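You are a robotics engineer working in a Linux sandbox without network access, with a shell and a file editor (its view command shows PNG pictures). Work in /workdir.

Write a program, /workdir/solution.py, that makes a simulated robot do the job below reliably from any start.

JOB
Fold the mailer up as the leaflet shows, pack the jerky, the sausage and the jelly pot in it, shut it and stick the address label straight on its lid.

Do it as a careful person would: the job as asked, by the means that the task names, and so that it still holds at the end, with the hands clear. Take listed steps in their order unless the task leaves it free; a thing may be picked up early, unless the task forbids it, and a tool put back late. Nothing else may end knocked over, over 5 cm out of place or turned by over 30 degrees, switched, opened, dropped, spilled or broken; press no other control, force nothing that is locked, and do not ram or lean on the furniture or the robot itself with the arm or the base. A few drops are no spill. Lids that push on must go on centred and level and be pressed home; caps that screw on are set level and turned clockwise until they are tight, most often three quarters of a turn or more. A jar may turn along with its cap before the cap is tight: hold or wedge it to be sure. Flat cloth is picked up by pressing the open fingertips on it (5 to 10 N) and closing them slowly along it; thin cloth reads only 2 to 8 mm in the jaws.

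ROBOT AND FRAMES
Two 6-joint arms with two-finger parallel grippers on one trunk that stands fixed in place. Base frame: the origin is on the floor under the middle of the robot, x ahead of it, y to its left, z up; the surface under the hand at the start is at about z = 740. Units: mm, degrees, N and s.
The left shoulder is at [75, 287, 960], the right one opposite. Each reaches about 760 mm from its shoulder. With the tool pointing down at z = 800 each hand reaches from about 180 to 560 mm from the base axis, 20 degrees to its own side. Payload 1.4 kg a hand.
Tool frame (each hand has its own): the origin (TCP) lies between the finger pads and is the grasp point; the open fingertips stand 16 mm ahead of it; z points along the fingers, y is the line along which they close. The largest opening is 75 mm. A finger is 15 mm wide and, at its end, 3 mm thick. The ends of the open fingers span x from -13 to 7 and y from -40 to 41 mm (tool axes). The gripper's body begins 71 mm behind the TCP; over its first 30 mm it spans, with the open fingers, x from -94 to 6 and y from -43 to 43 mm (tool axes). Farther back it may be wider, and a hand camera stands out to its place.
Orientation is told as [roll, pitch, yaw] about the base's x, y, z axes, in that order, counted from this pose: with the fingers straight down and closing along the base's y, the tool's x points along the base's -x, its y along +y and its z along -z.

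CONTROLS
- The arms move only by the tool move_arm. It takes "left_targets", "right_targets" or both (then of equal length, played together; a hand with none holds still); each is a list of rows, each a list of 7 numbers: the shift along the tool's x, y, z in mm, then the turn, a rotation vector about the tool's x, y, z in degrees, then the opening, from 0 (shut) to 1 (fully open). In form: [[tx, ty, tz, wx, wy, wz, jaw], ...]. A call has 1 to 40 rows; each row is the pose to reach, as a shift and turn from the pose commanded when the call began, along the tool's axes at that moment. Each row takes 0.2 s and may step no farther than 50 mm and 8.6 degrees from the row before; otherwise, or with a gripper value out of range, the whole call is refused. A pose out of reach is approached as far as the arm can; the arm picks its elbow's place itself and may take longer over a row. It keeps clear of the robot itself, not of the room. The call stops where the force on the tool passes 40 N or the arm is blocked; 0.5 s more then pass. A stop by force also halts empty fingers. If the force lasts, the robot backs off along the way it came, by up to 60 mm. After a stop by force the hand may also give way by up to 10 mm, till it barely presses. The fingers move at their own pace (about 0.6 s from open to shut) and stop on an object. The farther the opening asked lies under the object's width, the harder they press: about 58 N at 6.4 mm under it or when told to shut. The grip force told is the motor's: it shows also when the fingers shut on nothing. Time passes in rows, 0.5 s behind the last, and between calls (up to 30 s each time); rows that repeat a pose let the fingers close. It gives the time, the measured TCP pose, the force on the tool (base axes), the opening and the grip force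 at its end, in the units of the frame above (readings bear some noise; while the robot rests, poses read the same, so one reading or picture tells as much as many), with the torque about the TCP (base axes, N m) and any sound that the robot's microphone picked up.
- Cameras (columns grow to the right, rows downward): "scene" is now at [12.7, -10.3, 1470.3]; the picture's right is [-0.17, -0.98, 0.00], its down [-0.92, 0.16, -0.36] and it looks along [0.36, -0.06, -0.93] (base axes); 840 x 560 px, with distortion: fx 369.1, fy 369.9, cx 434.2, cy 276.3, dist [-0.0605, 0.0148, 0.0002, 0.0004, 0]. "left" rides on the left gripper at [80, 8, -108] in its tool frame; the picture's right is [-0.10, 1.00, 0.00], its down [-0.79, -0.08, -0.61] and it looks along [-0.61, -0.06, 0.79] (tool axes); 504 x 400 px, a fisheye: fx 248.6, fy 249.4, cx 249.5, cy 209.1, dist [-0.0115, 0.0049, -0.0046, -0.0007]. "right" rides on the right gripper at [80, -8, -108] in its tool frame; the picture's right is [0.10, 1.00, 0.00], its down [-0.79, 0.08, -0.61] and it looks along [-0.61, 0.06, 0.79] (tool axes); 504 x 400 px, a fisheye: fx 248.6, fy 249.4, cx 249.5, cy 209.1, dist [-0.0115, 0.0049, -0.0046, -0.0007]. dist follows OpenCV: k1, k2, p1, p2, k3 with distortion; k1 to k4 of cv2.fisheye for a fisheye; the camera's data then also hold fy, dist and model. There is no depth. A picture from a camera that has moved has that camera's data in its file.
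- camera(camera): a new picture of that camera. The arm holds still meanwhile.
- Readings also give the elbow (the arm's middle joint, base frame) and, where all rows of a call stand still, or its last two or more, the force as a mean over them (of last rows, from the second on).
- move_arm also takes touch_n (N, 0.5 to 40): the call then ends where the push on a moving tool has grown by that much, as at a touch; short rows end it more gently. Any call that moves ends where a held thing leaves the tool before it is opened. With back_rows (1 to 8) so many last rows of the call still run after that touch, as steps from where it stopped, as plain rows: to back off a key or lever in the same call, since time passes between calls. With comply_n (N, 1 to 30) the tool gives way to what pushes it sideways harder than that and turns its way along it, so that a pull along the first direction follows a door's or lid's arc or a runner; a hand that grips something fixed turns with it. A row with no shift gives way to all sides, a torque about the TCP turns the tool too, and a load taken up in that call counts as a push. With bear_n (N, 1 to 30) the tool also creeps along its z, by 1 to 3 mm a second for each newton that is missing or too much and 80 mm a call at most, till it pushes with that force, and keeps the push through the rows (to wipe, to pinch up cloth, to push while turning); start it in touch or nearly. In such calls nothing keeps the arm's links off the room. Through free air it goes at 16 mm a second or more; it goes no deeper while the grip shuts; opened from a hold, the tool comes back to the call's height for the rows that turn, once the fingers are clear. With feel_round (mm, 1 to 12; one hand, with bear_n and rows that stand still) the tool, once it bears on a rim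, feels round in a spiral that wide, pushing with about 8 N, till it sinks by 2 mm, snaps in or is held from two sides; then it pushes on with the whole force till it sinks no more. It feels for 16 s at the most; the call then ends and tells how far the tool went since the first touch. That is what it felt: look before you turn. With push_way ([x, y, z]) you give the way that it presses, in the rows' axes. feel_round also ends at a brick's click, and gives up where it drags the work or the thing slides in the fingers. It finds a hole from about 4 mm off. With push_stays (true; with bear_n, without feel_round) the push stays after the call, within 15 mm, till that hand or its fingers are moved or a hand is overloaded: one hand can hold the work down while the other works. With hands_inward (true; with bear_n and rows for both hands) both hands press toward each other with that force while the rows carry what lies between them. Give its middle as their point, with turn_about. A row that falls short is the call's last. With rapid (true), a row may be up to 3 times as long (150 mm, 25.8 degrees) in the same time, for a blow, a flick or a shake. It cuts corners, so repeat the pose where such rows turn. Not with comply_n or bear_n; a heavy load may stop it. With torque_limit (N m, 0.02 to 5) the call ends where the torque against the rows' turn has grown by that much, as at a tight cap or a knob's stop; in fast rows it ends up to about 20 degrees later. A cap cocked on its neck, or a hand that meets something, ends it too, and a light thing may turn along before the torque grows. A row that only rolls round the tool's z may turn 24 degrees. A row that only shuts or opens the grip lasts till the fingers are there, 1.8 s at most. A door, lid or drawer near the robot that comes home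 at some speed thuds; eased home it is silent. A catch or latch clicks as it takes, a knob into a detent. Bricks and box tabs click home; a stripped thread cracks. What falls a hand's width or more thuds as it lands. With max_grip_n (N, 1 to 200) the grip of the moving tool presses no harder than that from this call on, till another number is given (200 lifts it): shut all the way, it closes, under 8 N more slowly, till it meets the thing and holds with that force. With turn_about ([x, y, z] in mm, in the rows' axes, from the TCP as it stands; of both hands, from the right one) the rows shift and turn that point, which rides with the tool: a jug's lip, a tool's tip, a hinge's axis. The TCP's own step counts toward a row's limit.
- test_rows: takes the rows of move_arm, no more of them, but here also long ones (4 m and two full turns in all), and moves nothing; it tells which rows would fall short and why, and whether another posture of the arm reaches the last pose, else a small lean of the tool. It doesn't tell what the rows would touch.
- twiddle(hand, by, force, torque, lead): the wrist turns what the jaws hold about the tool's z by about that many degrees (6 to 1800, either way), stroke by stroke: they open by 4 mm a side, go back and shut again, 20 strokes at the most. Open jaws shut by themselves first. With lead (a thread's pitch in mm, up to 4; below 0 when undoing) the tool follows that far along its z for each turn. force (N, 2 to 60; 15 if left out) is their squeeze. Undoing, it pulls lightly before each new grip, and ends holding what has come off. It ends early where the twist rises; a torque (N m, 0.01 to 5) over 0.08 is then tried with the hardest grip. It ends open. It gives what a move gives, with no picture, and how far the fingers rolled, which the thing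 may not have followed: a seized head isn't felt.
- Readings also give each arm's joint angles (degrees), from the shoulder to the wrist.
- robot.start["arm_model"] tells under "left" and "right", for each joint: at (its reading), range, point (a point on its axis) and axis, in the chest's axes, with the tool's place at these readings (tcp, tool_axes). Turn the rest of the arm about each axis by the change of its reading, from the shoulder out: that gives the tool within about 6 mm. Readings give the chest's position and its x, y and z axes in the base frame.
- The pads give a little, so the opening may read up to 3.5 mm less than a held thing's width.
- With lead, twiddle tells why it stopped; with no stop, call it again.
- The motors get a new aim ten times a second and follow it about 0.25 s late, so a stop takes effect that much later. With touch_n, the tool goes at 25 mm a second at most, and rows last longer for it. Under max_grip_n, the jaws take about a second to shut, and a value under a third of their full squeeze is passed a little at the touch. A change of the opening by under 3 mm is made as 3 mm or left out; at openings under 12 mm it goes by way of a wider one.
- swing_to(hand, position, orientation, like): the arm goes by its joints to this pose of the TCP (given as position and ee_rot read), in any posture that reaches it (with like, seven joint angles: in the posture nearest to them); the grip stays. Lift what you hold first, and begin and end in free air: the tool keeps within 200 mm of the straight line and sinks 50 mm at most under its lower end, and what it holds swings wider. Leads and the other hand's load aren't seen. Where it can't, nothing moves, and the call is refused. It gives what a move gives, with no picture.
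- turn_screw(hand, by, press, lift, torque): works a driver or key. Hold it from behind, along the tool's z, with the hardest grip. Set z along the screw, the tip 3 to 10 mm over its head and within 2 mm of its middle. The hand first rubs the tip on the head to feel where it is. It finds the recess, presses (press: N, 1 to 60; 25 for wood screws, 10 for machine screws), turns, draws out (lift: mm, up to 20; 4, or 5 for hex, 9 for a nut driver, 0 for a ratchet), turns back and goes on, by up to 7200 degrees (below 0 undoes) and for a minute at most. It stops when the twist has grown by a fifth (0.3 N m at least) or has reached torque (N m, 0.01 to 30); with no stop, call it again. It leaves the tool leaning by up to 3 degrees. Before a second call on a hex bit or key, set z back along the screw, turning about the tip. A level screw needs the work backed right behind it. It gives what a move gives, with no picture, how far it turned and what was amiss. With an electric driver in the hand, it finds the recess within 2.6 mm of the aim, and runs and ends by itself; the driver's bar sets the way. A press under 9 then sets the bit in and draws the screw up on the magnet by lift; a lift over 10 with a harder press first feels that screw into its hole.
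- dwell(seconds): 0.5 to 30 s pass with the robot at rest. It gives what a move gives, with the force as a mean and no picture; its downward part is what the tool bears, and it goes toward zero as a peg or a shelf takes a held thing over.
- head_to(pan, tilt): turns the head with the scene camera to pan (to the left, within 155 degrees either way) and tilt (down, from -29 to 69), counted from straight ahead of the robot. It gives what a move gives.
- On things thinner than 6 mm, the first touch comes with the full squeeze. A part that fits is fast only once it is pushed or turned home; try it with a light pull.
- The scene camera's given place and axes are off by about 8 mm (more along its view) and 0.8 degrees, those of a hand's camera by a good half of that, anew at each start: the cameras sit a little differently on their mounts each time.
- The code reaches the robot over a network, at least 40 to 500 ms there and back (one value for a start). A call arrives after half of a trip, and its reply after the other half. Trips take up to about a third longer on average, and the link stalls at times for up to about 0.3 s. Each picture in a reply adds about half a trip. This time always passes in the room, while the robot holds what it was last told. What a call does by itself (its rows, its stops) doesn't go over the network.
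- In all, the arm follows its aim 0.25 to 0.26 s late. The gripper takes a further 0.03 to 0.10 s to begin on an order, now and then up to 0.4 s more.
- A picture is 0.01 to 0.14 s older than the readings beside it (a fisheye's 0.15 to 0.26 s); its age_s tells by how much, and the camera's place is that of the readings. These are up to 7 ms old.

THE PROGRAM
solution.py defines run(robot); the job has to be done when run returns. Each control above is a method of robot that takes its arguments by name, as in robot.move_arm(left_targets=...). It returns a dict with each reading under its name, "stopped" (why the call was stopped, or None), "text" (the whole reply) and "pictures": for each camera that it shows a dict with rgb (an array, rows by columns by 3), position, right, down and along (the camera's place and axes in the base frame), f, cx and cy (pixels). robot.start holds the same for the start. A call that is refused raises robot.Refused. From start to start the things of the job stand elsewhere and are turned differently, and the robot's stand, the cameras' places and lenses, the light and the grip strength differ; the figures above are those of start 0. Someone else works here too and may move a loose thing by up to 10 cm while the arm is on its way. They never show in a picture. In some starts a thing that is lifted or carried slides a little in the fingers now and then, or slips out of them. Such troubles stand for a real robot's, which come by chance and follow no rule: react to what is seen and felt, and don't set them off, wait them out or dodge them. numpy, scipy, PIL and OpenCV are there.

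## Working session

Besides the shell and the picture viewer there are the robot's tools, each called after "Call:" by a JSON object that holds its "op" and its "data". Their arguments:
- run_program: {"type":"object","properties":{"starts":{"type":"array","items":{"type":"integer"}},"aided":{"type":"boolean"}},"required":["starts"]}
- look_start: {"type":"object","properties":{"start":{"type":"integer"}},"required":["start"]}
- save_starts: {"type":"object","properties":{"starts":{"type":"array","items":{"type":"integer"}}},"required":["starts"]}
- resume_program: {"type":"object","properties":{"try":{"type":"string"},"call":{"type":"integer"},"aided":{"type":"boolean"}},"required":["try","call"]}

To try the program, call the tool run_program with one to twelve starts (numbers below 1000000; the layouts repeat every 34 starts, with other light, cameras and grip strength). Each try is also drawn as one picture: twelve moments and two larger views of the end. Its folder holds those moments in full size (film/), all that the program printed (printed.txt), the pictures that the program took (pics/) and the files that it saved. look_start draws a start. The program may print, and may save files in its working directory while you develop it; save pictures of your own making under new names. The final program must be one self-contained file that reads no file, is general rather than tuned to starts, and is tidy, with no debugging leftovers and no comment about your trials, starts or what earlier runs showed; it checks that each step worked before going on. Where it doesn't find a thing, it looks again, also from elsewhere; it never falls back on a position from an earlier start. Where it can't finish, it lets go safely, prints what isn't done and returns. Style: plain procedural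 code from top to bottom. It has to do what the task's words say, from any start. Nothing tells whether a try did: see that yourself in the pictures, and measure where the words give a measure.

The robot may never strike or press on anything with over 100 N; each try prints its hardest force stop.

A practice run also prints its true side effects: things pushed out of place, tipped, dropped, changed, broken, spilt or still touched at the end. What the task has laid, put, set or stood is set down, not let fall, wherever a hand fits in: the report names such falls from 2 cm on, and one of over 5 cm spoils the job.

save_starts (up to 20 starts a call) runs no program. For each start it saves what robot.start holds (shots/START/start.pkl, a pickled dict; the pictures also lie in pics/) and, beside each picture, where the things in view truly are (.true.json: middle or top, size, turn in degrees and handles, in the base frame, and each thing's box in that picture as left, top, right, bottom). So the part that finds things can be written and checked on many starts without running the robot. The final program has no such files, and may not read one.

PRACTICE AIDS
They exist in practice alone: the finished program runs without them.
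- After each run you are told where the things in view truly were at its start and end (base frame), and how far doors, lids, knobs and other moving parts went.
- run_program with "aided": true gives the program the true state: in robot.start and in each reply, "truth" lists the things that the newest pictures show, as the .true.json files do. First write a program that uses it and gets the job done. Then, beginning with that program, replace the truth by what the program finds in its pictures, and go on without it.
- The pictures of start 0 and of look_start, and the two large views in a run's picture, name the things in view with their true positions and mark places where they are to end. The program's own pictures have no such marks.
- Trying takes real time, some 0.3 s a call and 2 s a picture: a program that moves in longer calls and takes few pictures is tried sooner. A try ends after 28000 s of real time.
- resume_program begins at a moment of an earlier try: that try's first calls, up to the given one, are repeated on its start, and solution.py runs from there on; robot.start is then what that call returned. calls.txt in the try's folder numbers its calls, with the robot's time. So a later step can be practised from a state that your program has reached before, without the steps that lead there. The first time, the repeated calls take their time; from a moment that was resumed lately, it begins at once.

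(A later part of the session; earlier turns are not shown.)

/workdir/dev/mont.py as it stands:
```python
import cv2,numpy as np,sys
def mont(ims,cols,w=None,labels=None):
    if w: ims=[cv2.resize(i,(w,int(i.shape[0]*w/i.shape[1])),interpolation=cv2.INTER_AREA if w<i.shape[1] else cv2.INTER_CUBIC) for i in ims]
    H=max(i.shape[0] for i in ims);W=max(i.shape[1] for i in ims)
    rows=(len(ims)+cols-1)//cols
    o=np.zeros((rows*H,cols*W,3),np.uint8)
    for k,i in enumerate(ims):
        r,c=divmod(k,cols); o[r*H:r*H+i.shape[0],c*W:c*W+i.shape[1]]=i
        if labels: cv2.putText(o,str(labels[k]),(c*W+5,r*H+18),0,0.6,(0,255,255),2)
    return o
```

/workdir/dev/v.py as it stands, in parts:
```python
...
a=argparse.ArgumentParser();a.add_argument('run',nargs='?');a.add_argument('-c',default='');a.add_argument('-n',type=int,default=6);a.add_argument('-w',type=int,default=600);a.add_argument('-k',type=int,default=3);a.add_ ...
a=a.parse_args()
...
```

```bash
cd /workdir; for s in 2; do echo "#### $s"; awk '/^== 7/,0' runs/085_start$s/log.txt | grep -v "fold_ear:\|hook:" | head -36 | cut -c1-150; done;  for s in 31 9; do echo "#### $s"; awk '/^== 5/,0' runs/085_start$s/log.txt | grep -v "fold_ear:\|hook:" | head -42 | cut -c1-150; done; echo; awk '/^== 1/,0' runs/085_start1/log.txt | cut -c1-190 | head -40; awk '/^== 9/,/^== 10/' runs/082*/log.txt | grep lock_side | cut -c1-150
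```

```text
#### 2
== 7 locking the right side call 346 t740 real 938
  377 raise_side:1418 ro=86 rt=7 ri=6 r[101 -10 120]g0
  379 LOOK raise_side:1420 d0.018 0.5s err -1.7,1.6,0.0 lid=-16/-19 rw=-1/8 ro=83/86 rt=11/6 ri=3/6
  380 roll_over:1441 ro=90 r[121  3 104]g75
  381 roll_over:1442 rt=75 ri=42 r[91 -8 59]g72
  382 lock_side:1469 B=85 rt=92 ri=68 r[90 29 28]g28
  384 lock_side:1473 rt=78 ri=90 r[93 30 21]g20
  385 lock_side:1474 rt=71 ri=109 r[101 28 19]g9
  386 lock_side:1475 rt=84 ri=95 r[101 27 17]g19 heard:click, click
  387 lock_side:1476 rt=90 ri=90 r[101 26 16]g19
  388 lock_side:1480 B=87 r[94 34 24]g36
  395 LOOK fold_side:1522 d0.003 0.6s err -1.4,-0.7,-0.8 lid=-17/-20 rfe=85/90 rbe=85/90 rw=0/8
== 8 folding in the left ears call 395 t831 real 1054
  398 carry_to:1332 M383,40,1 y-90 t0 r[ 0 -64 38]g2
  399 carry_to:1333 M383,-25,0 y-90 t0 r[ 66 -63 37]g2
  406 LOOK look_at_wall:1251 d0.002 1.0s err -0.8,-1.5,-0.7 lid=-21/-20 rw=1/8
  448 LOOK fold_ears:1505 d0.006 0.8s err -1.1,-2.1,-0.3 lfe=78/84 lbe=79/81 rw=1/8
== 9 locking the left side call 448 t945 real 1205
  485 raise_side:1418 lfe=89 lo=85 lt=7 li=6 l[-105 -10 120]g0
  487 LOOK raise_side:1420 d0.008 0.6s err -2.3,-2.5,-0.5 lfe=77/89 lbe=77/81 lo=83/85 lt=10/6 li=5/6 rw=1/8
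  488 roll_over:1441 lbe=90 lo=90 l[-123  1 105]g75
  489 roll_over:1442 lt=98 li=16 l[-91 -10 59]g71
  490 lock_side:1469 li=62 l[-93 30 28]g27
  492 lock_side:1473 lt=94 li=68 l[-93 33 22]g26
  499 lock_side:1475 li=70 l[-99 30 17]g26
  505 lock_side:1476 lt=93 li=71 l[-99 29 16]g25
  507 lock_side:1480 li=65 l[-91 35 23]g36
  508 lock_side:1481 lbe=85 lo=51 lt=57 li=41 l[-95 35 112]g36
  514 LOOK fold_side:1522 d0.010 0.7s err -1.8,-1.9,-0.6 lbe=90/85 lo=50/51 lt=90/57 li=90/41 rw=2/7
  517 LOOK fold_side:1526 d0.003 1.1s err -1.6,-1.8,-0.6 lbe=90/85 lt=46/57 li=56/41 rw=3/7
  523 regain_side:1456 lbe=90 lo=90 l[-72 -8 63]g63
  524 lock_side:1469 lt=94 li=68 l[-93 29 25]g27
  526 lock_side:1473 lt=93 li=70 l[-93 30 20]g26
  527 lock_side:1474 li=72 l[-97 27 18]g25
  528 lock_side:1475 lt=91 l[-99 26 16]g25
  530 lock_side:1479 li=74 l[-94 30 20]g24
#### 31
== 5 turning call 274 t524 real 650
  277 carry_to:1332 M397,46,0 y-2 t0 F=90 r[-34 -62 39]g2
  278 carry_to:1333 M395,113,1 y-53 t0 B=76 r[-74 53 41]g2
  279 carry_to:1334 F=88 r[-74 53 40]g45
  285 LOOK look_at_wall:1251 d0.000 3.0s err -0.8,1.9,0.2 F=91/88 B=75/76 rfe=-17/-13
  288 carry_to:1332 F=90 l[-35 -63 39]g2
  289 carry_to:1333 M395,160,1 y-89 t0 B=71 l[-103  -1  37]g2
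  290 carry_to:1334 F=88 l[-104  2  37]g45
  296 LOOK look_at_wall:1251 d0.000 2.5s err -1.9,2.1,-0.1 F=87/88 B=70/71 rfe=-13/-13
== 6 folding in the right ears call 296 t579 real 707
  340 LOOK fold_ears:1505 d0.000 1.0s err -1.0,1.6,-0.1 rfe=86/89 rbe=85/88
  344 right_back_w:1392 B=76 rw=3 r[130 116 92]g0
  345 right_back_w:1392 B=81 rw=7 r[130 102 101]g0
  346 right_back_w:1392 B=86 rw=12 r[130 89 107]g0
  347 right_back_w:1392 B=92 lid=-22 rw=14 r[128 79 129]g0
  348 right_back_w:1392 lid=-11 rw=17 r[128 64 130]g0
  350 right_back_w:1394 B=82 rw=6 r[178 104 110]g0
  352 right_front_:1406 lid=-22 r[ 81 -104 108]g0
  353 right_front_:1407 F=92 r[ 80 -70 47]g0
  354 right_front_:1408 F=88 r[ 81 -96 106]g0
  356 LOOK right_walls:1493 d0.003 0.5s err -0.5,2.5,-0.1 F=86/88 lid=-19/-22 rw=-2/6
== 7 locking the right side call 356 t692 real 852
  389 raise_side:1418 ro=86 rt=7 ri=6 r[ 99 -8 125]g0
  391 LOOK raise_side:1420 d0.008 0.6s err -1.9,4.1,-0.3 rfe=83/89 rw=-1/6 ro=84/87 rt=3/7 ri=16/6
  392 roll_over:1441 rbe=90 ro=90 r[118  3 109]g75
  393 roll_over:1442 rt=64 ri=54 r[89 -6 58]g75
  394 lock_side:1469 rt=71 ri=90 r[90 29 29]g28
  395 lock_side:1471 rt=75 ri=88 r[91 30 23]g28
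  396 lock_side:1473 rt=71 ri=110 r[97 31 24]g9
  401 lock_side:1473 M396,162,0 y-88 t0 r[97 32 24]g9
  406 lock_side:1473 rt=69 ri=111 r[96 32 24]g9
  408 lock_side:1475 rt=75 ri=97 r[99 30 18]g19
  411 lock_side:1480 ro=89 rt=66 ri=93 r[88 33 26]g35
  412 lock_side:1481 rbe=88 ro=52 rt=43 ri=66 r[ 93 32 111]g35
  418 LOOK fold_side:1522 d0.005 0.6s err -1.5,1.4,-0.2 rw=-0/6 ro=52/52 rt=89/43 ri=90/66
  421 LOOK fold_side:1526 d0.000 1.2s err -1.6,1.8,-0.3 rw=0/6 rt=39/43 ri=75/66
  429 right_back_w:1392 B=85 rw=8 r[129 94 105]g0
  430 right_back_w:1392 B=88 rw=12 r[129 85 110]g0
  431 right_back_w:1392 B=92 rw=14 r[129 77 120]g0
  432 right_back_w:1392 rw=16 r[129 71 122]g0
  433 right_back_w:1392 M394,160,0 y-90 t0 r[130 62 122]g0
  435 right_back_w:1394 B=82 rw=6 r[179 103 109]g0
#### 9
== 5 turning call 220 t401 real 547
  223 carry_to:1332 M401,51,1 y-2 t0 F=90 r[-35 -63 39]g2
  224 carry_to:1333 M394,125,1 y-53 t0 r[-80 61 41]g2
  225 carry_to:1334 F=87 B=76 r[-78 61 40]g45
  231 LOOK look_at_wall:1251 d0.008 2.9s err -6.2,-3.9,-0.2 F=91/87 rfe=-16/-13
  234 carry_to:1332 F=89 l[-35 -63 38]g2
  235 carry_to:1333 M387,176,1 y-89 t0 B=69 l[-110  -3  37]g2
  236 carry_to:1334 F=87 l[-112  -2  36]g45
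  242 LOOK look_at_wall:1251 d0.007 2.7s err -5.8,-3.2,-0.4 F=87/87 B=69/69 rfe=-13/-13
== 6 folding in the right ears call 242 t454 real 606
  284 LOOK fold_ears:1505 d0.012 1.4s err -5.4,-3.2,-0.6 B=64/64 lid=-25/-32 rfe=90/88 rbe=85/92
  287 right_back_w:1392 rw=2 r[128 133 80]g0
  288 right_back_w:1392 B=72 lid=-29 rw=4 r[130 119 92]g0
  289 right_back_w:1392 B=77 lid=-27 rw=9 r[130 108 100]g0
  290 right_back_w:1392 B=85 rw=14 r[130 90 110]g0
  291 right_back_w:1392 B=92 lid=-21 r[127 82 132]g0
  292 right_back_w:1392 lid=-11 rw=17 r[127 64 132]g0
  294 right_back_w:1394 B=79 rw=6 r[179 104 109]g0
  297 right_front_:1407 F=92 r[ 81 -71 46]g0
  298 right_front_:1408 F=88 r[ 82 -97 106]g0
  300 LOOK right_walls:1493 d0.004 0.7s err -3.0,-3.1,-0.1 B=75/79 lid=-10/-11 rw=-1/6
== 7 locking the right side call 300 t556 real 744
  335 raise_side:1418 ro=87 rt=7 ri=6 r[100 -7 127]g0
  337 LOOK raise_side:1420 d0.005 0.6s err -6.4,0.4,-0.5 B=74/78 rw=-1/6 ro=83/87 rt=3/7 ri=20/6
  338 roll_over:1441 rfe=90 ro=90 r[121  4 110]g75
  339 roll_over:1442 rbe=96 rt=60 ri=58 r[91 -5 61]g72
  340 lock_side:1469 M393,179,1 y-87 t0 rbe=92 rt=49 ri=107 r[91 30 45]g27 STOP stopped in row 10 (right hand): the held thing left the tool; the comm
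  342 lock_side:1469 B=80 ri=109 r[92 32 39]g26
  343 lock_side:1471 rbe=89 rt=52 r[91 34 29]g27
  344 lock_side:1473 rt=56 ri=123 r[99 34 28]g9
  345 lock_side:1474 B=82 rt=59 ri=121 r[102 32 24]g9
  346 lock_side:1475 rt=62 ri=107 r[100 31 22]g20
  347 lock_side:1476 rt=65 ri=105 r[100 30 21]g20
  349 lock_side:1473 rt=68 ri=112 r[99 34 27]g9
  351 lock_side:1475 rt=75 ri=96 r[100 32 22]g20
  352 lock_side:1476 rt=76 ri=94 r[100 31 21]g20
  354 lock_side:1473 rt=69 ri=111 r[99 35 26]g9
  356 lock_side:1475 ri=109 r[101 32 21]g19
  359 lock_side:1480 ro=89 rt=64 ri=95 r[91 36 29]g35
  360 lock_side:1481 B=79 rfe=88 rbe=87 ro=52 rt=42 ri=69 r[ 95 34 108]g35
  361 fold_side:1518 lid=-23 l[-43 -20 95]g0
  368 LOOK fold_side:1522 d0.007 0.6s err -6.5,-4.4,0.2 lid=-23/-23 rbe=90/87 rw=-1/6 ro=53/52 rt=95/42 ri=92/69

== 1 making room call 51 t86 real 79
  52 find label scene None
  53 find label right None
  55 find label right 0.88 err [-5. -2.] 0
  56 find sausage scene 0.84 err [-10.   1.] 0
  57 find jerky scene 0.63 err [-11.   0.] 0
  58 find jelly pot scene 0.94 err [-13.  -1.] -0
  60 find sausage left 0.77 err [-11.  -2.] 0
  64 pick:976 sausa300,227,59 y81 t1 l[-194 -245  53]g35
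  65 set_aside:1018 sausa300,386,63 y81 t1 l[-329 -330  56]g35
  66 set_aside:1020 sausa302,386,18 y81 t1 l[-328 -328  11]g35
  69 find sausage left 0.80 err [-11.   0.] 0
  71 find jerky left 0.76 err [ 1. -5.] 0
  74 pick:980  l[-324  7  26]g74 STOP stopped in row 3 (left hand): the force on the tool passed its limit at 40 N (the readings are from after
  76 find jerky left 0.64 err [-7. -9.] 0
  77 pick:963  l[-326  12  53]g74 STOP stopped in row 5 (left hand): the force on the tool passed its limit at 40 N (the readings are from after
  79 find jerky left 0.74 err [ 7. -5.] 0
  80 pick:970  l[-324  6  54]g74 STOP stopped in row 2 (left hand): the force on the tool passed its limit at 40 N (the readings are from after
  82 pick:972  l[-321  -4  36]g74 STOP stopped in row 4 (left hand): the force on the tool passed its limit at 49 N (the readings are from after
  84 pick:980  l[-318 -15  27]g74 STOP stopped in row 3 (left hand): the force on the tool passed its limit at 43 N (the readings are from after
  86 find jerky left 0.62 err [ 6. -6.] -0
  87 pick:963  l[-321  -4  34]g74 STOP stopped in row 3 (left hand): the force on the tool passed its limit at 40 N (the readings are from after
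FAILURE the left hand could not get there: stopped in row 3 (left hand): the force on the tool passed its limit at 40 N (the readings are from after the stop); the commanded pose is now the 
  480 lock_side:1462 li=60 l[-89 31 28]g28
  481 lock_side:1464 li=63 l[-89 33 22]g27
  482 lock_side:1466 M387,-16,2 y-88 t1 lt=76 li=104 l[-90 35 25]g9 STOP stopped in row 1 (right hand): the force on the tool passed its limit at 40 N
  483 lock_side:1466 M387,-16,0 y-88 t0 r[ 48 -16  4]g0
  485 lock_side:1468 lt=86 li=93 l[-93 30 18]g19 heard:click, click
  486 lock_side:1469 lt=90 li=90 l[-92 30 16]g19
  487 lock_side:1473 B=89 l[-91 33 22]g35
```

```bash
cd /workdir
ls runs/085_start1/film runs/085_start1/pics | tr '\n' ' '; sed -n 70,90p runs/085_start1/calls.txt | cut -c1-160; python dev/v.py 085_start1 -f -n 4 -w 480 -k 4 --crop 0,0,2000,2000 >/dev/null; python - <<'E'
import sys; sys.path.insert(0,'/workdir/dev')
from mont import *
import glob
fs=sorted(glob.glob('/workdir/runs/085_start1/film/*'))[-4:]+sorted(glob.glob('/workdir/runs/085_start1/pics/*left.png'))[-4:]
cv2.imwrite('/workdir/dev/a.png',mont([cv2.imread(f) for f in fs],4,480,[f.split('/')[-1] for f in fs]))
E
```

```text
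runs/085_start1/film: 00_0s.png 01_11s.png 02_24s.png 03_36s.png 04_56s.png 05_67s.png 06_86s.png 07_88s.png 08_94s.png 09_100s.png 10_123s.png 11_133s.png  runs/085_start1/pics: 000_left.json 000_left.png 000_right.json 000_right.png 000_scene.json 000_scene.png 008_scene.json 008_scene.png 012_left.json 012_left.png 015_left.json 015_left.png 019_left.json 019_left.png 023_left.json 023_left.png 027_left.json 027_left.png 030_left.json 030_left.png 034_left.json 034_left.png 039_right.json 039_right.png 043_right.json 043_right.png 047_right.json 047_right.png 051_right.json 051_right.png 055_right.json 055_right.png 058_right.json 058_right.png 062_right.json 062_right.png 065_scene.json 065_scene.png 066_scene.json 066_scene.png 067_right.json 067_right.png 069_right.json 069_right.png 071_scene.json 071_scene.png 072_scene.json 072_scene.png 073_scene.json 073_scene.png 075_left.json 075_left.png 086_left.json 086_left.png 089_left.json 089_left.png 094_left.json 094_left.png 098_left.json 098_left.png 106_left.json 106_left.png 70 117.0 s move_arm
71 117.1 s camera
72 118.3 s move_arm
73 119.7 s move_arm
74 120.8 s move_arm
75 121.6 s move_arm
76 121.8 s camera
77 123.5 s move_arm
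78 124.3 s move_arm
79 124.4 s camera
80 125.6 s move_arm
81 126.4 s move_arm
82 127.8 s move_arm
83 128.6 s move_arm
84 129.7 s move_arm
85 130.5 s move_arm
86 130.6 s camera
87 132.0 s move_arm
88 132.8 s move_arm
```

View /workdir/dev/a.png

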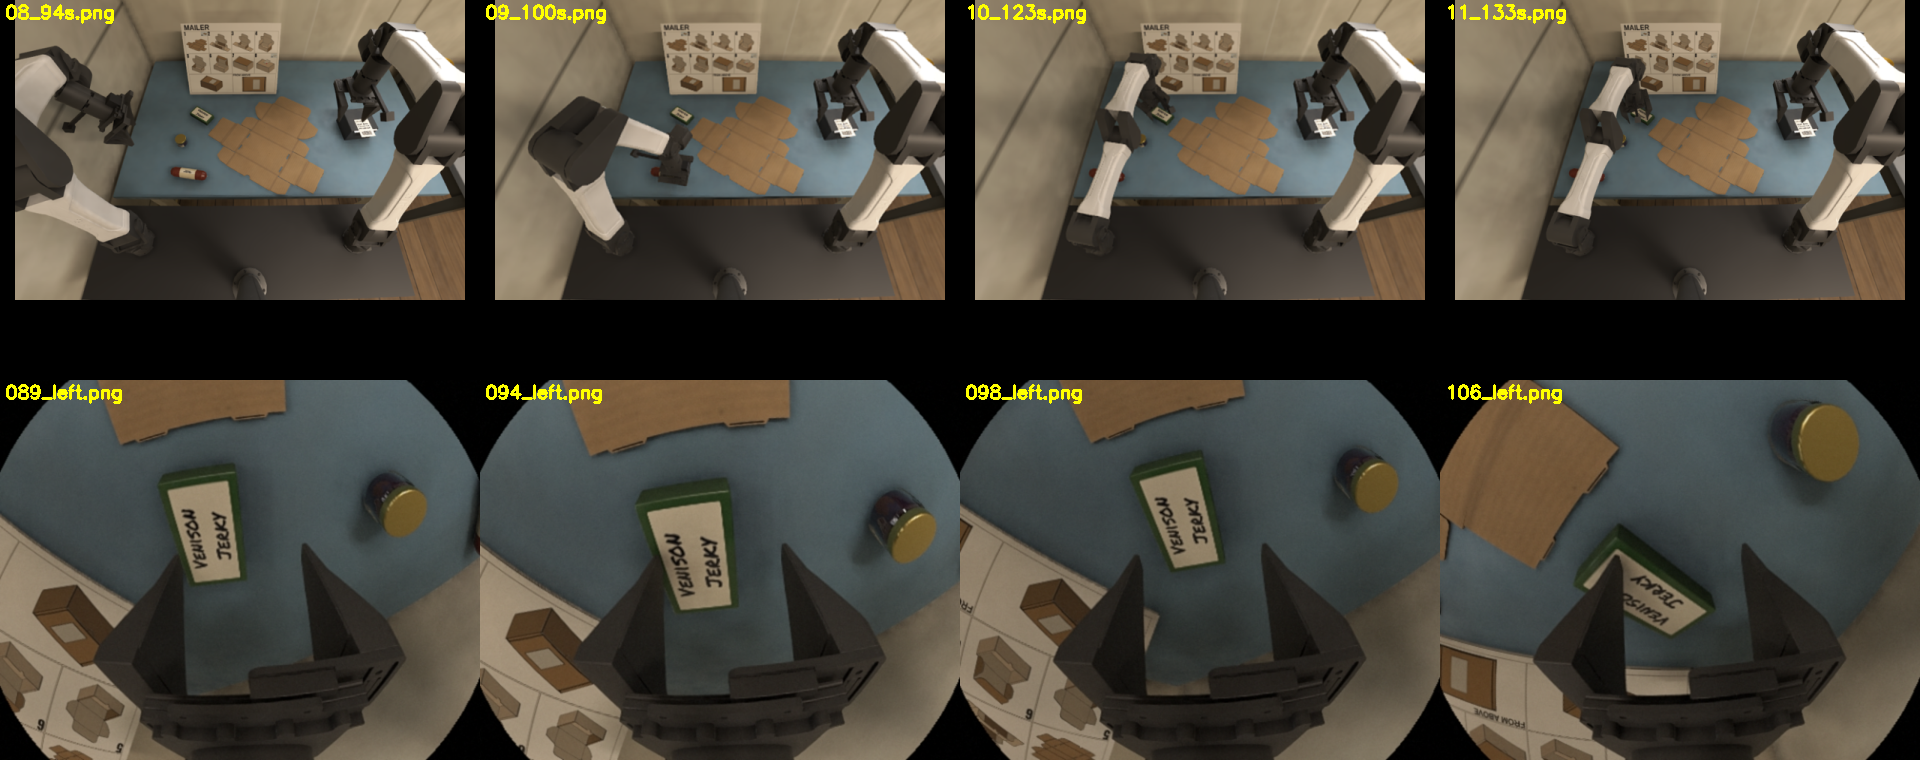

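```bash
cd /workdir && wc -l src/*.py
```

```text
  332 src/1_core.py
  521 src/2_vision.py
  295 src/3_room.py
  385 src/4_fold.py
   61 src/5_pack.py
  176 src/6_close.py
  144 src/7_label.py
   51 src/9_run.py
 1965 total
```

```bash
cd /workdir && cat src/1_core.py
```

```text
"""Fold a mailer from its flat blank, pack three foods in it, shut it and label it.

The arms and cameras are first calibrated on the flat blank. From then on a jointed model of the
card is fitted to the pictures before and after each step. Units: mm, degrees, N.
A pose is (TCP position, tool axes as columns, jaw gap), where None keeps what is commanded.
Mailer axes: origin on the table under the middle of the floor, x to its right, y to its lid.
"""
from contextlib import suppress
from types import SimpleNamespace

import cv2
import numpy as np
from scipy.ndimage import map_coordinates
from scipy.spatial.transform import Rotation

S = SimpleNamespace()  # all that is known about the robot and the things
X, Y, Z = np.eye(3)
TABLE_Z = 740.0
SIDE = {'left': 1, 'right': -1}
OTHER = {'left': 'right', 'right': 'left'}


class Failure(Exception):
    """A step cannot be done."""


# ---------------------------------------------------------------- geometry

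def vec(*values):
    return np.array(values, float)


def unit(v):
    return v / np.linalg.norm(v, axis=-1, keepdims=True)


def cos_sin(angle):
    return np.cos(np.radians(angle)), np.sin(np.radians(angle))


def wrap(angle):
    return (angle + 180) % 360 - 180


def rot(axis, angle):
    x, y, z = axis
    c, s = cos_sin(angle)
    k = np.array([[0, -z, y], [z, 0, -x], [-y, x, 0]])
    return np.eye(3) + s * k + (1 - c) * k @ k


def from_turn(turn):
    return Rotation.from_rotvec(turn, degrees=True).as_matrix()


def to_turn(R):
    return Rotation.from_matrix(R).as_rotvec(degrees=True)


def frame(z, x):
    """Tool axes with the fingers along z and the camera's side toward x."""
    z = unit(z)
    x = unit(x - z * (x @ z))
    return np.column_stack([x, np.cross(z, x), z])


def tilted(way, tilt, camera_side):
    """Tool axes that point down, with the fingertips leading toward `way` by `tilt`."""
    c, s = cos_sin(tilt)
    return frame(way * s - Z * c, camera_side * (1, 1, 0))


def tip(point, R, gap=None, x=0, y=0):
    """The pose that puts the spot (x, y) of the fingertips' plane at `point`."""
    return point - R @ vec(x, y, TIP[2]), R, gap


def against(point, normal, R):
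    """The pose whose shut fingertips touch a panel's middle plane at `point`, pushing along `normal`."""
    return tip(point - normal * (1.5 + np.abs(normal @ R) @ (6.5, 3, 0)), R, 0)


# ---------------------------------------------------------------- arms

DOWN = np.diag([-1.0, 1, -1])
TIP = vec(0, 0, 16)
OPEN = 75
LIMITS = vec([-148, 173], [-88, 118], [14, 175], [-88, 88], [2, 178], [-118, 118])
STIFFNESS = vec(80, 80, 80, 10, 10, 10)  # N m / rad
LEVERS = vec(.5, .5, .45, .25, .18, .06)  # about the longest lever of the fingertips at each joint, m
SAG = vec(0, 1.8, 0, 3.5, 4.5, 4.5)  # unread bend of each joint per metre of the hand's lever
HAND_BALLS = vec([90, 0, -118, 26], [-44, 0, -115, 32], [-44, 0, -170, 34], [-80, 0, -80, 18],
                 [-25, 45, -82, 16], [-25, -45, -82, 16])  # x, y, z and radius in the tool's frame
# An arm's errors: six joint offsets, a shift of the whole arm, shift and turn of its camera.
ARM_SPREAD = vec(1, 1, 1, 3, 3, 3, 15, 6, 5, 5, 5, 5, .5, .5, .5)


def shoulder(hand):
    return vec(60, 300 * SIDE[hand], 960)


def forward(hand, q):
    """TCP position, tool axes and Jacobian (per radian, in metres) at these joint angles."""
    s = SIDE[hand]
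    links = ((-s * Z, q[0], (20, 0, 0)), (Y, q[1], (0, 0, 264)), (Y, q[2] - 90, (245, 0, 60)),
             (Y, q[3] - 90, (0, 0, -74)), (s * X, q[4] - 90, (0, 0, 0)), (s * Z, q[5], (-44, 0, -166.3)))
    p, R, points, axes = shoulder(hand), np.eye(3), [], []
    for axis, angle, link in links:
        points.append(p)
        axes.append(R @ axis)
        R = R @ rot(axis, angle)
        p = p + R @ link
    return p, R @ DOWN, np.hstack([np.cross(axes, p - points) / 1000, axes]).T


def inverse(hand, p, R):
    """Joint angles for a pose. Beyond reach the elbow comes out stretched, outside its limits."""
    s = SIDE[hand]
    d = p - R @ vec(44, 0, 166.3) - shoulder(hand)
    bearing = np.degrees(np.arctan2(d[1], d[0]))
    m = rot(Z, -bearing) @ R @ DOWN
    pitch, roll = np.degrees(np.arctan2([m[0, 2], m[1, 0]], [m[2, 2], m[1, 1]]))
    swing = np.degrees(np.arcsin(np.clip(-m[1, 2], -1, 1)))
    wrist = vec(np.hypot(d[0], d[1]) - 20, 0, d[2]) + rot(Y, pitch) @ vec(0, 0, 74)
    upper, fore = 264, np.hypot(245, 60)
    bend = np.arccos(np.clip((wrist @ wrist - upper ** 2 - fore ** 2) / (2 * upper * fore), -1, 1))
    lift = np.degrees(np.arctan2(wrist[0], wrist[2]) - np.arctan2(fore * np.sin(bend), upper + fore * np.cos(bend)))
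    elbow = np.degrees(bend + np.arctan2(60, 245))
    return vec(-s * bearing, lift, elbow, wrap(pitch - lift - elbow + 180), 90 + s * swing, s * roll)


def torques(R, jacobian, force, at):
    return jacobian.T @ np.r_[force, np.cross(R @ at / 1000, force)]


def joint_error(hand, q, errors):
    _, R, jacobian = forward(hand, q)
    return errors[:6] + SAG * torques(R, jacobian, -Z, vec(-20, 0, -90))


def true_pose(hand, q, errors):
    """Where the tool truly is when its motors read q."""
    p, R, _ = forward(hand, q + joint_error(hand, q, errors))
    return p + errors[6:9], R


def true_joints(hand, pose):
    return inverse(hand, pose[0] - S.errors[hand][6:9], pose[1])


def motor_joints(hand, pose):
    q = true_joints(hand, pose)
    return q - joint_error(hand, q, S.errors[hand])


def margin(hand, pose):
    """How far the nearest joint stays from its limit; below zero the pose is out of reach."""
    q = true_joints(hand, pose)
    q = np.array([q, q - S.errors[hand][:6]])
    return min((q - LIMITS[:, 0]).min(), (LIMITS[:, 1] - q).min())


def ease(hand, pose):
    """The lesser of the joints' margin and the hand's room from the shelf that carries the arms."""
    x, y, z = (pose[0] + HAND_BALLS[:, :3] @ pose[1].T).T
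    outside = np.linalg.norm(np.clip([x - 160, np.abs(y) - 410, np.abs(z - 867) - 27], 0, None), axis=0)
    return min(margin(hand, pose), (outside - HAND_BALLS[:, 3]).min() - 15)


def read_pose(hand):
    turn = Rotation.from_euler('xyz', S.reply[hand + '_ee_rot'], degrees=True)
    return vec(*S.reply[hand + '_position']), turn.as_matrix() @ DOWN


def read_joints(hand):
    return inverse(hand, *read_pose(hand))


def jaw_gap(hand):
    return S.reply[hand + '_finger_gap']


def where(hand, at=TIP):
    """The true place of a point of the tool."""
    p, R = true_pose(hand, read_joints(hand), S.errors[hand])
    return p + R @ at


def commanded(hand):
    p, R, gap = S.command[hand]
    return *true_pose(hand, inverse(hand, p, R), S.errors[hand]), gap


def lean(hand, pose, force, at=TIP):
    """The pose to command so that the soft arm stands at `pose` and pushes with `force`."""
    q = true_joints(hand, pose)
    _, R, jacobian = forward(hand, q)
    p, R, _ = forward(hand, q + np.degrees(torques(R, jacobian, force, at) / STIFFNESS))
    return p + S.errors[hand][6:9], R, pose[2]


def felt(hand, at=TIP):
    """The force that the tool exerts, from how far the joints trail their command."""
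    q = read_joints(hand)
    _, R, jacobian = forward(hand, q)
    weight = 1 / vec(.7, 1, 1, .1, .1, .1)
    per_newton = np.column_stack([torques(R, jacobian, axis, at) for axis in (X, Y, Z)])
    load = STIFFNESS * np.radians(inverse(hand, *S.command[hand][:2]) - q)
    return np.linalg.lstsq(per_newton * weight[:, None], load * weight, rcond=None)[0]


def call(control, **arguments):
    try:
        reply = getattr(S.robot, control)(**arguments)
    except S.robot.Refused as refusal:
        raise Failure(f'{control} was refused: {refusal}') from refusal
    if 'left_position' in reply:
        S.reply = {key: value for key, value in reply.items() if key != 'pictures'}
    S.clicks += str(reply.get('heard')).count('click')
    return reply


def dwell(seconds):
    call('dwell', seconds=seconds)


def cut_into_rows(paths, step, turn):
    """Rows for the hands' paths, played together, each with the number of its way point."""
    now, rows = {hand: commanded(hand) for hand in paths}, []
    for number, goals in enumerate(zip(*paths.values())):
        goal = {hand: [old if new is None else new for old, new in zip(now[hand], pose)]
                for hand, pose in zip(paths, goals)}
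        shift = {hand: goal[hand][0] - now[hand][0] for hand in paths}
        twist = {hand: to_turn(now[hand][1].T @ goal[hand][1]) for hand in paths}
        count = int(max(max(np.linalg.norm(shift[hand]) / step, np.linalg.norm(twist[hand]) / turn)
                        for hand in paths)) + 1
        for share in np.arange(1, count + 1) / count:
            row = {}
            for hand, (p, R, gap) in now.items():
                pose = p + shift[hand] * share, R @ from_turn(twist[hand] * share)
                row[hand] = (*forward(hand, motor_joints(hand, pose))[:2], gap + (goal[hand][2] - gap) * share)
            rows.append((number, row))
        now = goal
    return rows


def send(rows, options):
    """One move_arm call; tells why it ended early, or None."""
    targets = {}
    for hand in rows[0]:
        p0, R0, _ = S.command[hand]
        targets[hand + '_targets'] = [[*(R0.T @ (p - p0)).tolist(), *to_turn(R0.T @ R).tolist(),
                                       float(np.clip(gap / OPEN, 0, 1))] for p, R, gap in (row[hand] for row in rows)]
    reply = call('move_arm', **targets, **options)
    S.command.update(rows[-1])
    short = any('out of reach' in key for key in reply)
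    for hand in SIDE if reply['stopped'] else rows[0] if short else ():
        S.command[hand] = (*read_pose(hand), S.command[hand][2])
        S.adrift.add(hand)
    return reply['stopped'] or ('out of reach' if short else None)


def move_hands(paths, step=30, turn=8, **options):
    """Take one or both hands through their way points; tells why they stopped early, or None."""
    resting = {hand: [commanded(hand)] for hand in SIDE if hand not in paths}
    for _ in range(3):
        rows, stop = cut_into_rows(paths, step, turn), None
        while rows and not stop:
            batch, rows = rows[:40], rows[40:]
            stop = send([row for _, row in batch], options)
        if stop and resting:  # a stop also takes the push off a hand that holds the card down
            send([row for _, row in cut_into_rows(resting, 10, turn)], {})
        if not stop or 'left the tool' not in stop:
            break
        # Card that slides between the jaws is reported as a lost load: go on from that row.
        reached = min(batch, key=lambda item: sum(
            np.linalg.norm(p - S.command[hand][0]) + abs(gap - jaw_gap(hand)) for hand, (p, _, gap) in item[1].items()))
        paths = {hand: path[reached[0]:] for hand, path in paths.items()}
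    return stop


def move(hand, *poses, **options):
    return move_hands({hand: list(poses)}, **options)


def jaws(hand, gap, **options):
    move(hand, (None, None, gap), **options)


def follow(hand, poses, limit):
    """Push something along: overshoot each pose by as much as the joints give way just then, up to `limit` N."""
    for pose in poses:
        give = inverse(hand, *S.command[hand][:2]) - read_joints(hand)
        most = 1 + np.degrees(limit * LEVERS / STIFFNESS)
        p, R, _ = forward(hand, true_joints(hand, pose) + give / max(1, np.abs(give / most).max()))
        move(hand, (p + S.errors[hand][6:9], R, pose[2]), step=15)


def lift_off(*hands, height=100):
    """Take the push off these hands where they stand, and raise them."""
    poses = {hand: true_pose(hand, read_joints(hand), S.errors[hand]) for hand in hands}
    move_hands({hand: [(p + 3 * Z, R, None), (p + height * Z, R, None)] for hand, (p, R) in poses.items()}, step=20)


def travel(hand, goal, height=0):
    """A long move, by the joints, with the fingertips no lower than at either end or than `height`."""
    start = commanded(hand)
    height = max(TABLE_Z + height, min((p + R @ TIP)[2] for p, R, _ in (start, goal)))
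    q0, q1 = true_joints(hand, start), true_joints(hand, goal)
    path = []
    for q in np.linspace(q0, q1, int(np.abs(q1 - q0).max() / 6) + 2):
        p, R, _ = forward(hand, q)
        p = p + S.errors[hand][6:9]
        path.append((p + Z * max(0, height - (p + R @ TIP)[2]), R, None))
    stop = move(hand, *path, goal, step=45)
    if stop and np.linalg.norm(where(hand) - goal[0] - goal[1] @ TIP) > 25:
        raise Failure(f'the {hand} hand could not get there: {stop}')


def park(*hands):
    """Put the open hands aside, where their cameras see the middle of the table."""
    for hand in hands:
        outward = unit(vec(-.2, SIDE[hand], 0))
        travel(hand, tip(vec(350, 350 * SIDE[hand], 965), tilted(-outward, 30, outward), OPEN))
        if hand in S.adrift:  # after a stop the command is known only roughly: name it outright
            p, R, _ = S.command[hand]
            call('swing_to', hand=hand, position=p.tolist(),
                 orientation=Rotation.from_matrix(R @ DOWN).as_euler('xyz', degrees=True).tolist(),
                 like=np.insert(inverse(hand, p, R), 2, 0).tolist())
            S.adrift.discard(hand)
```

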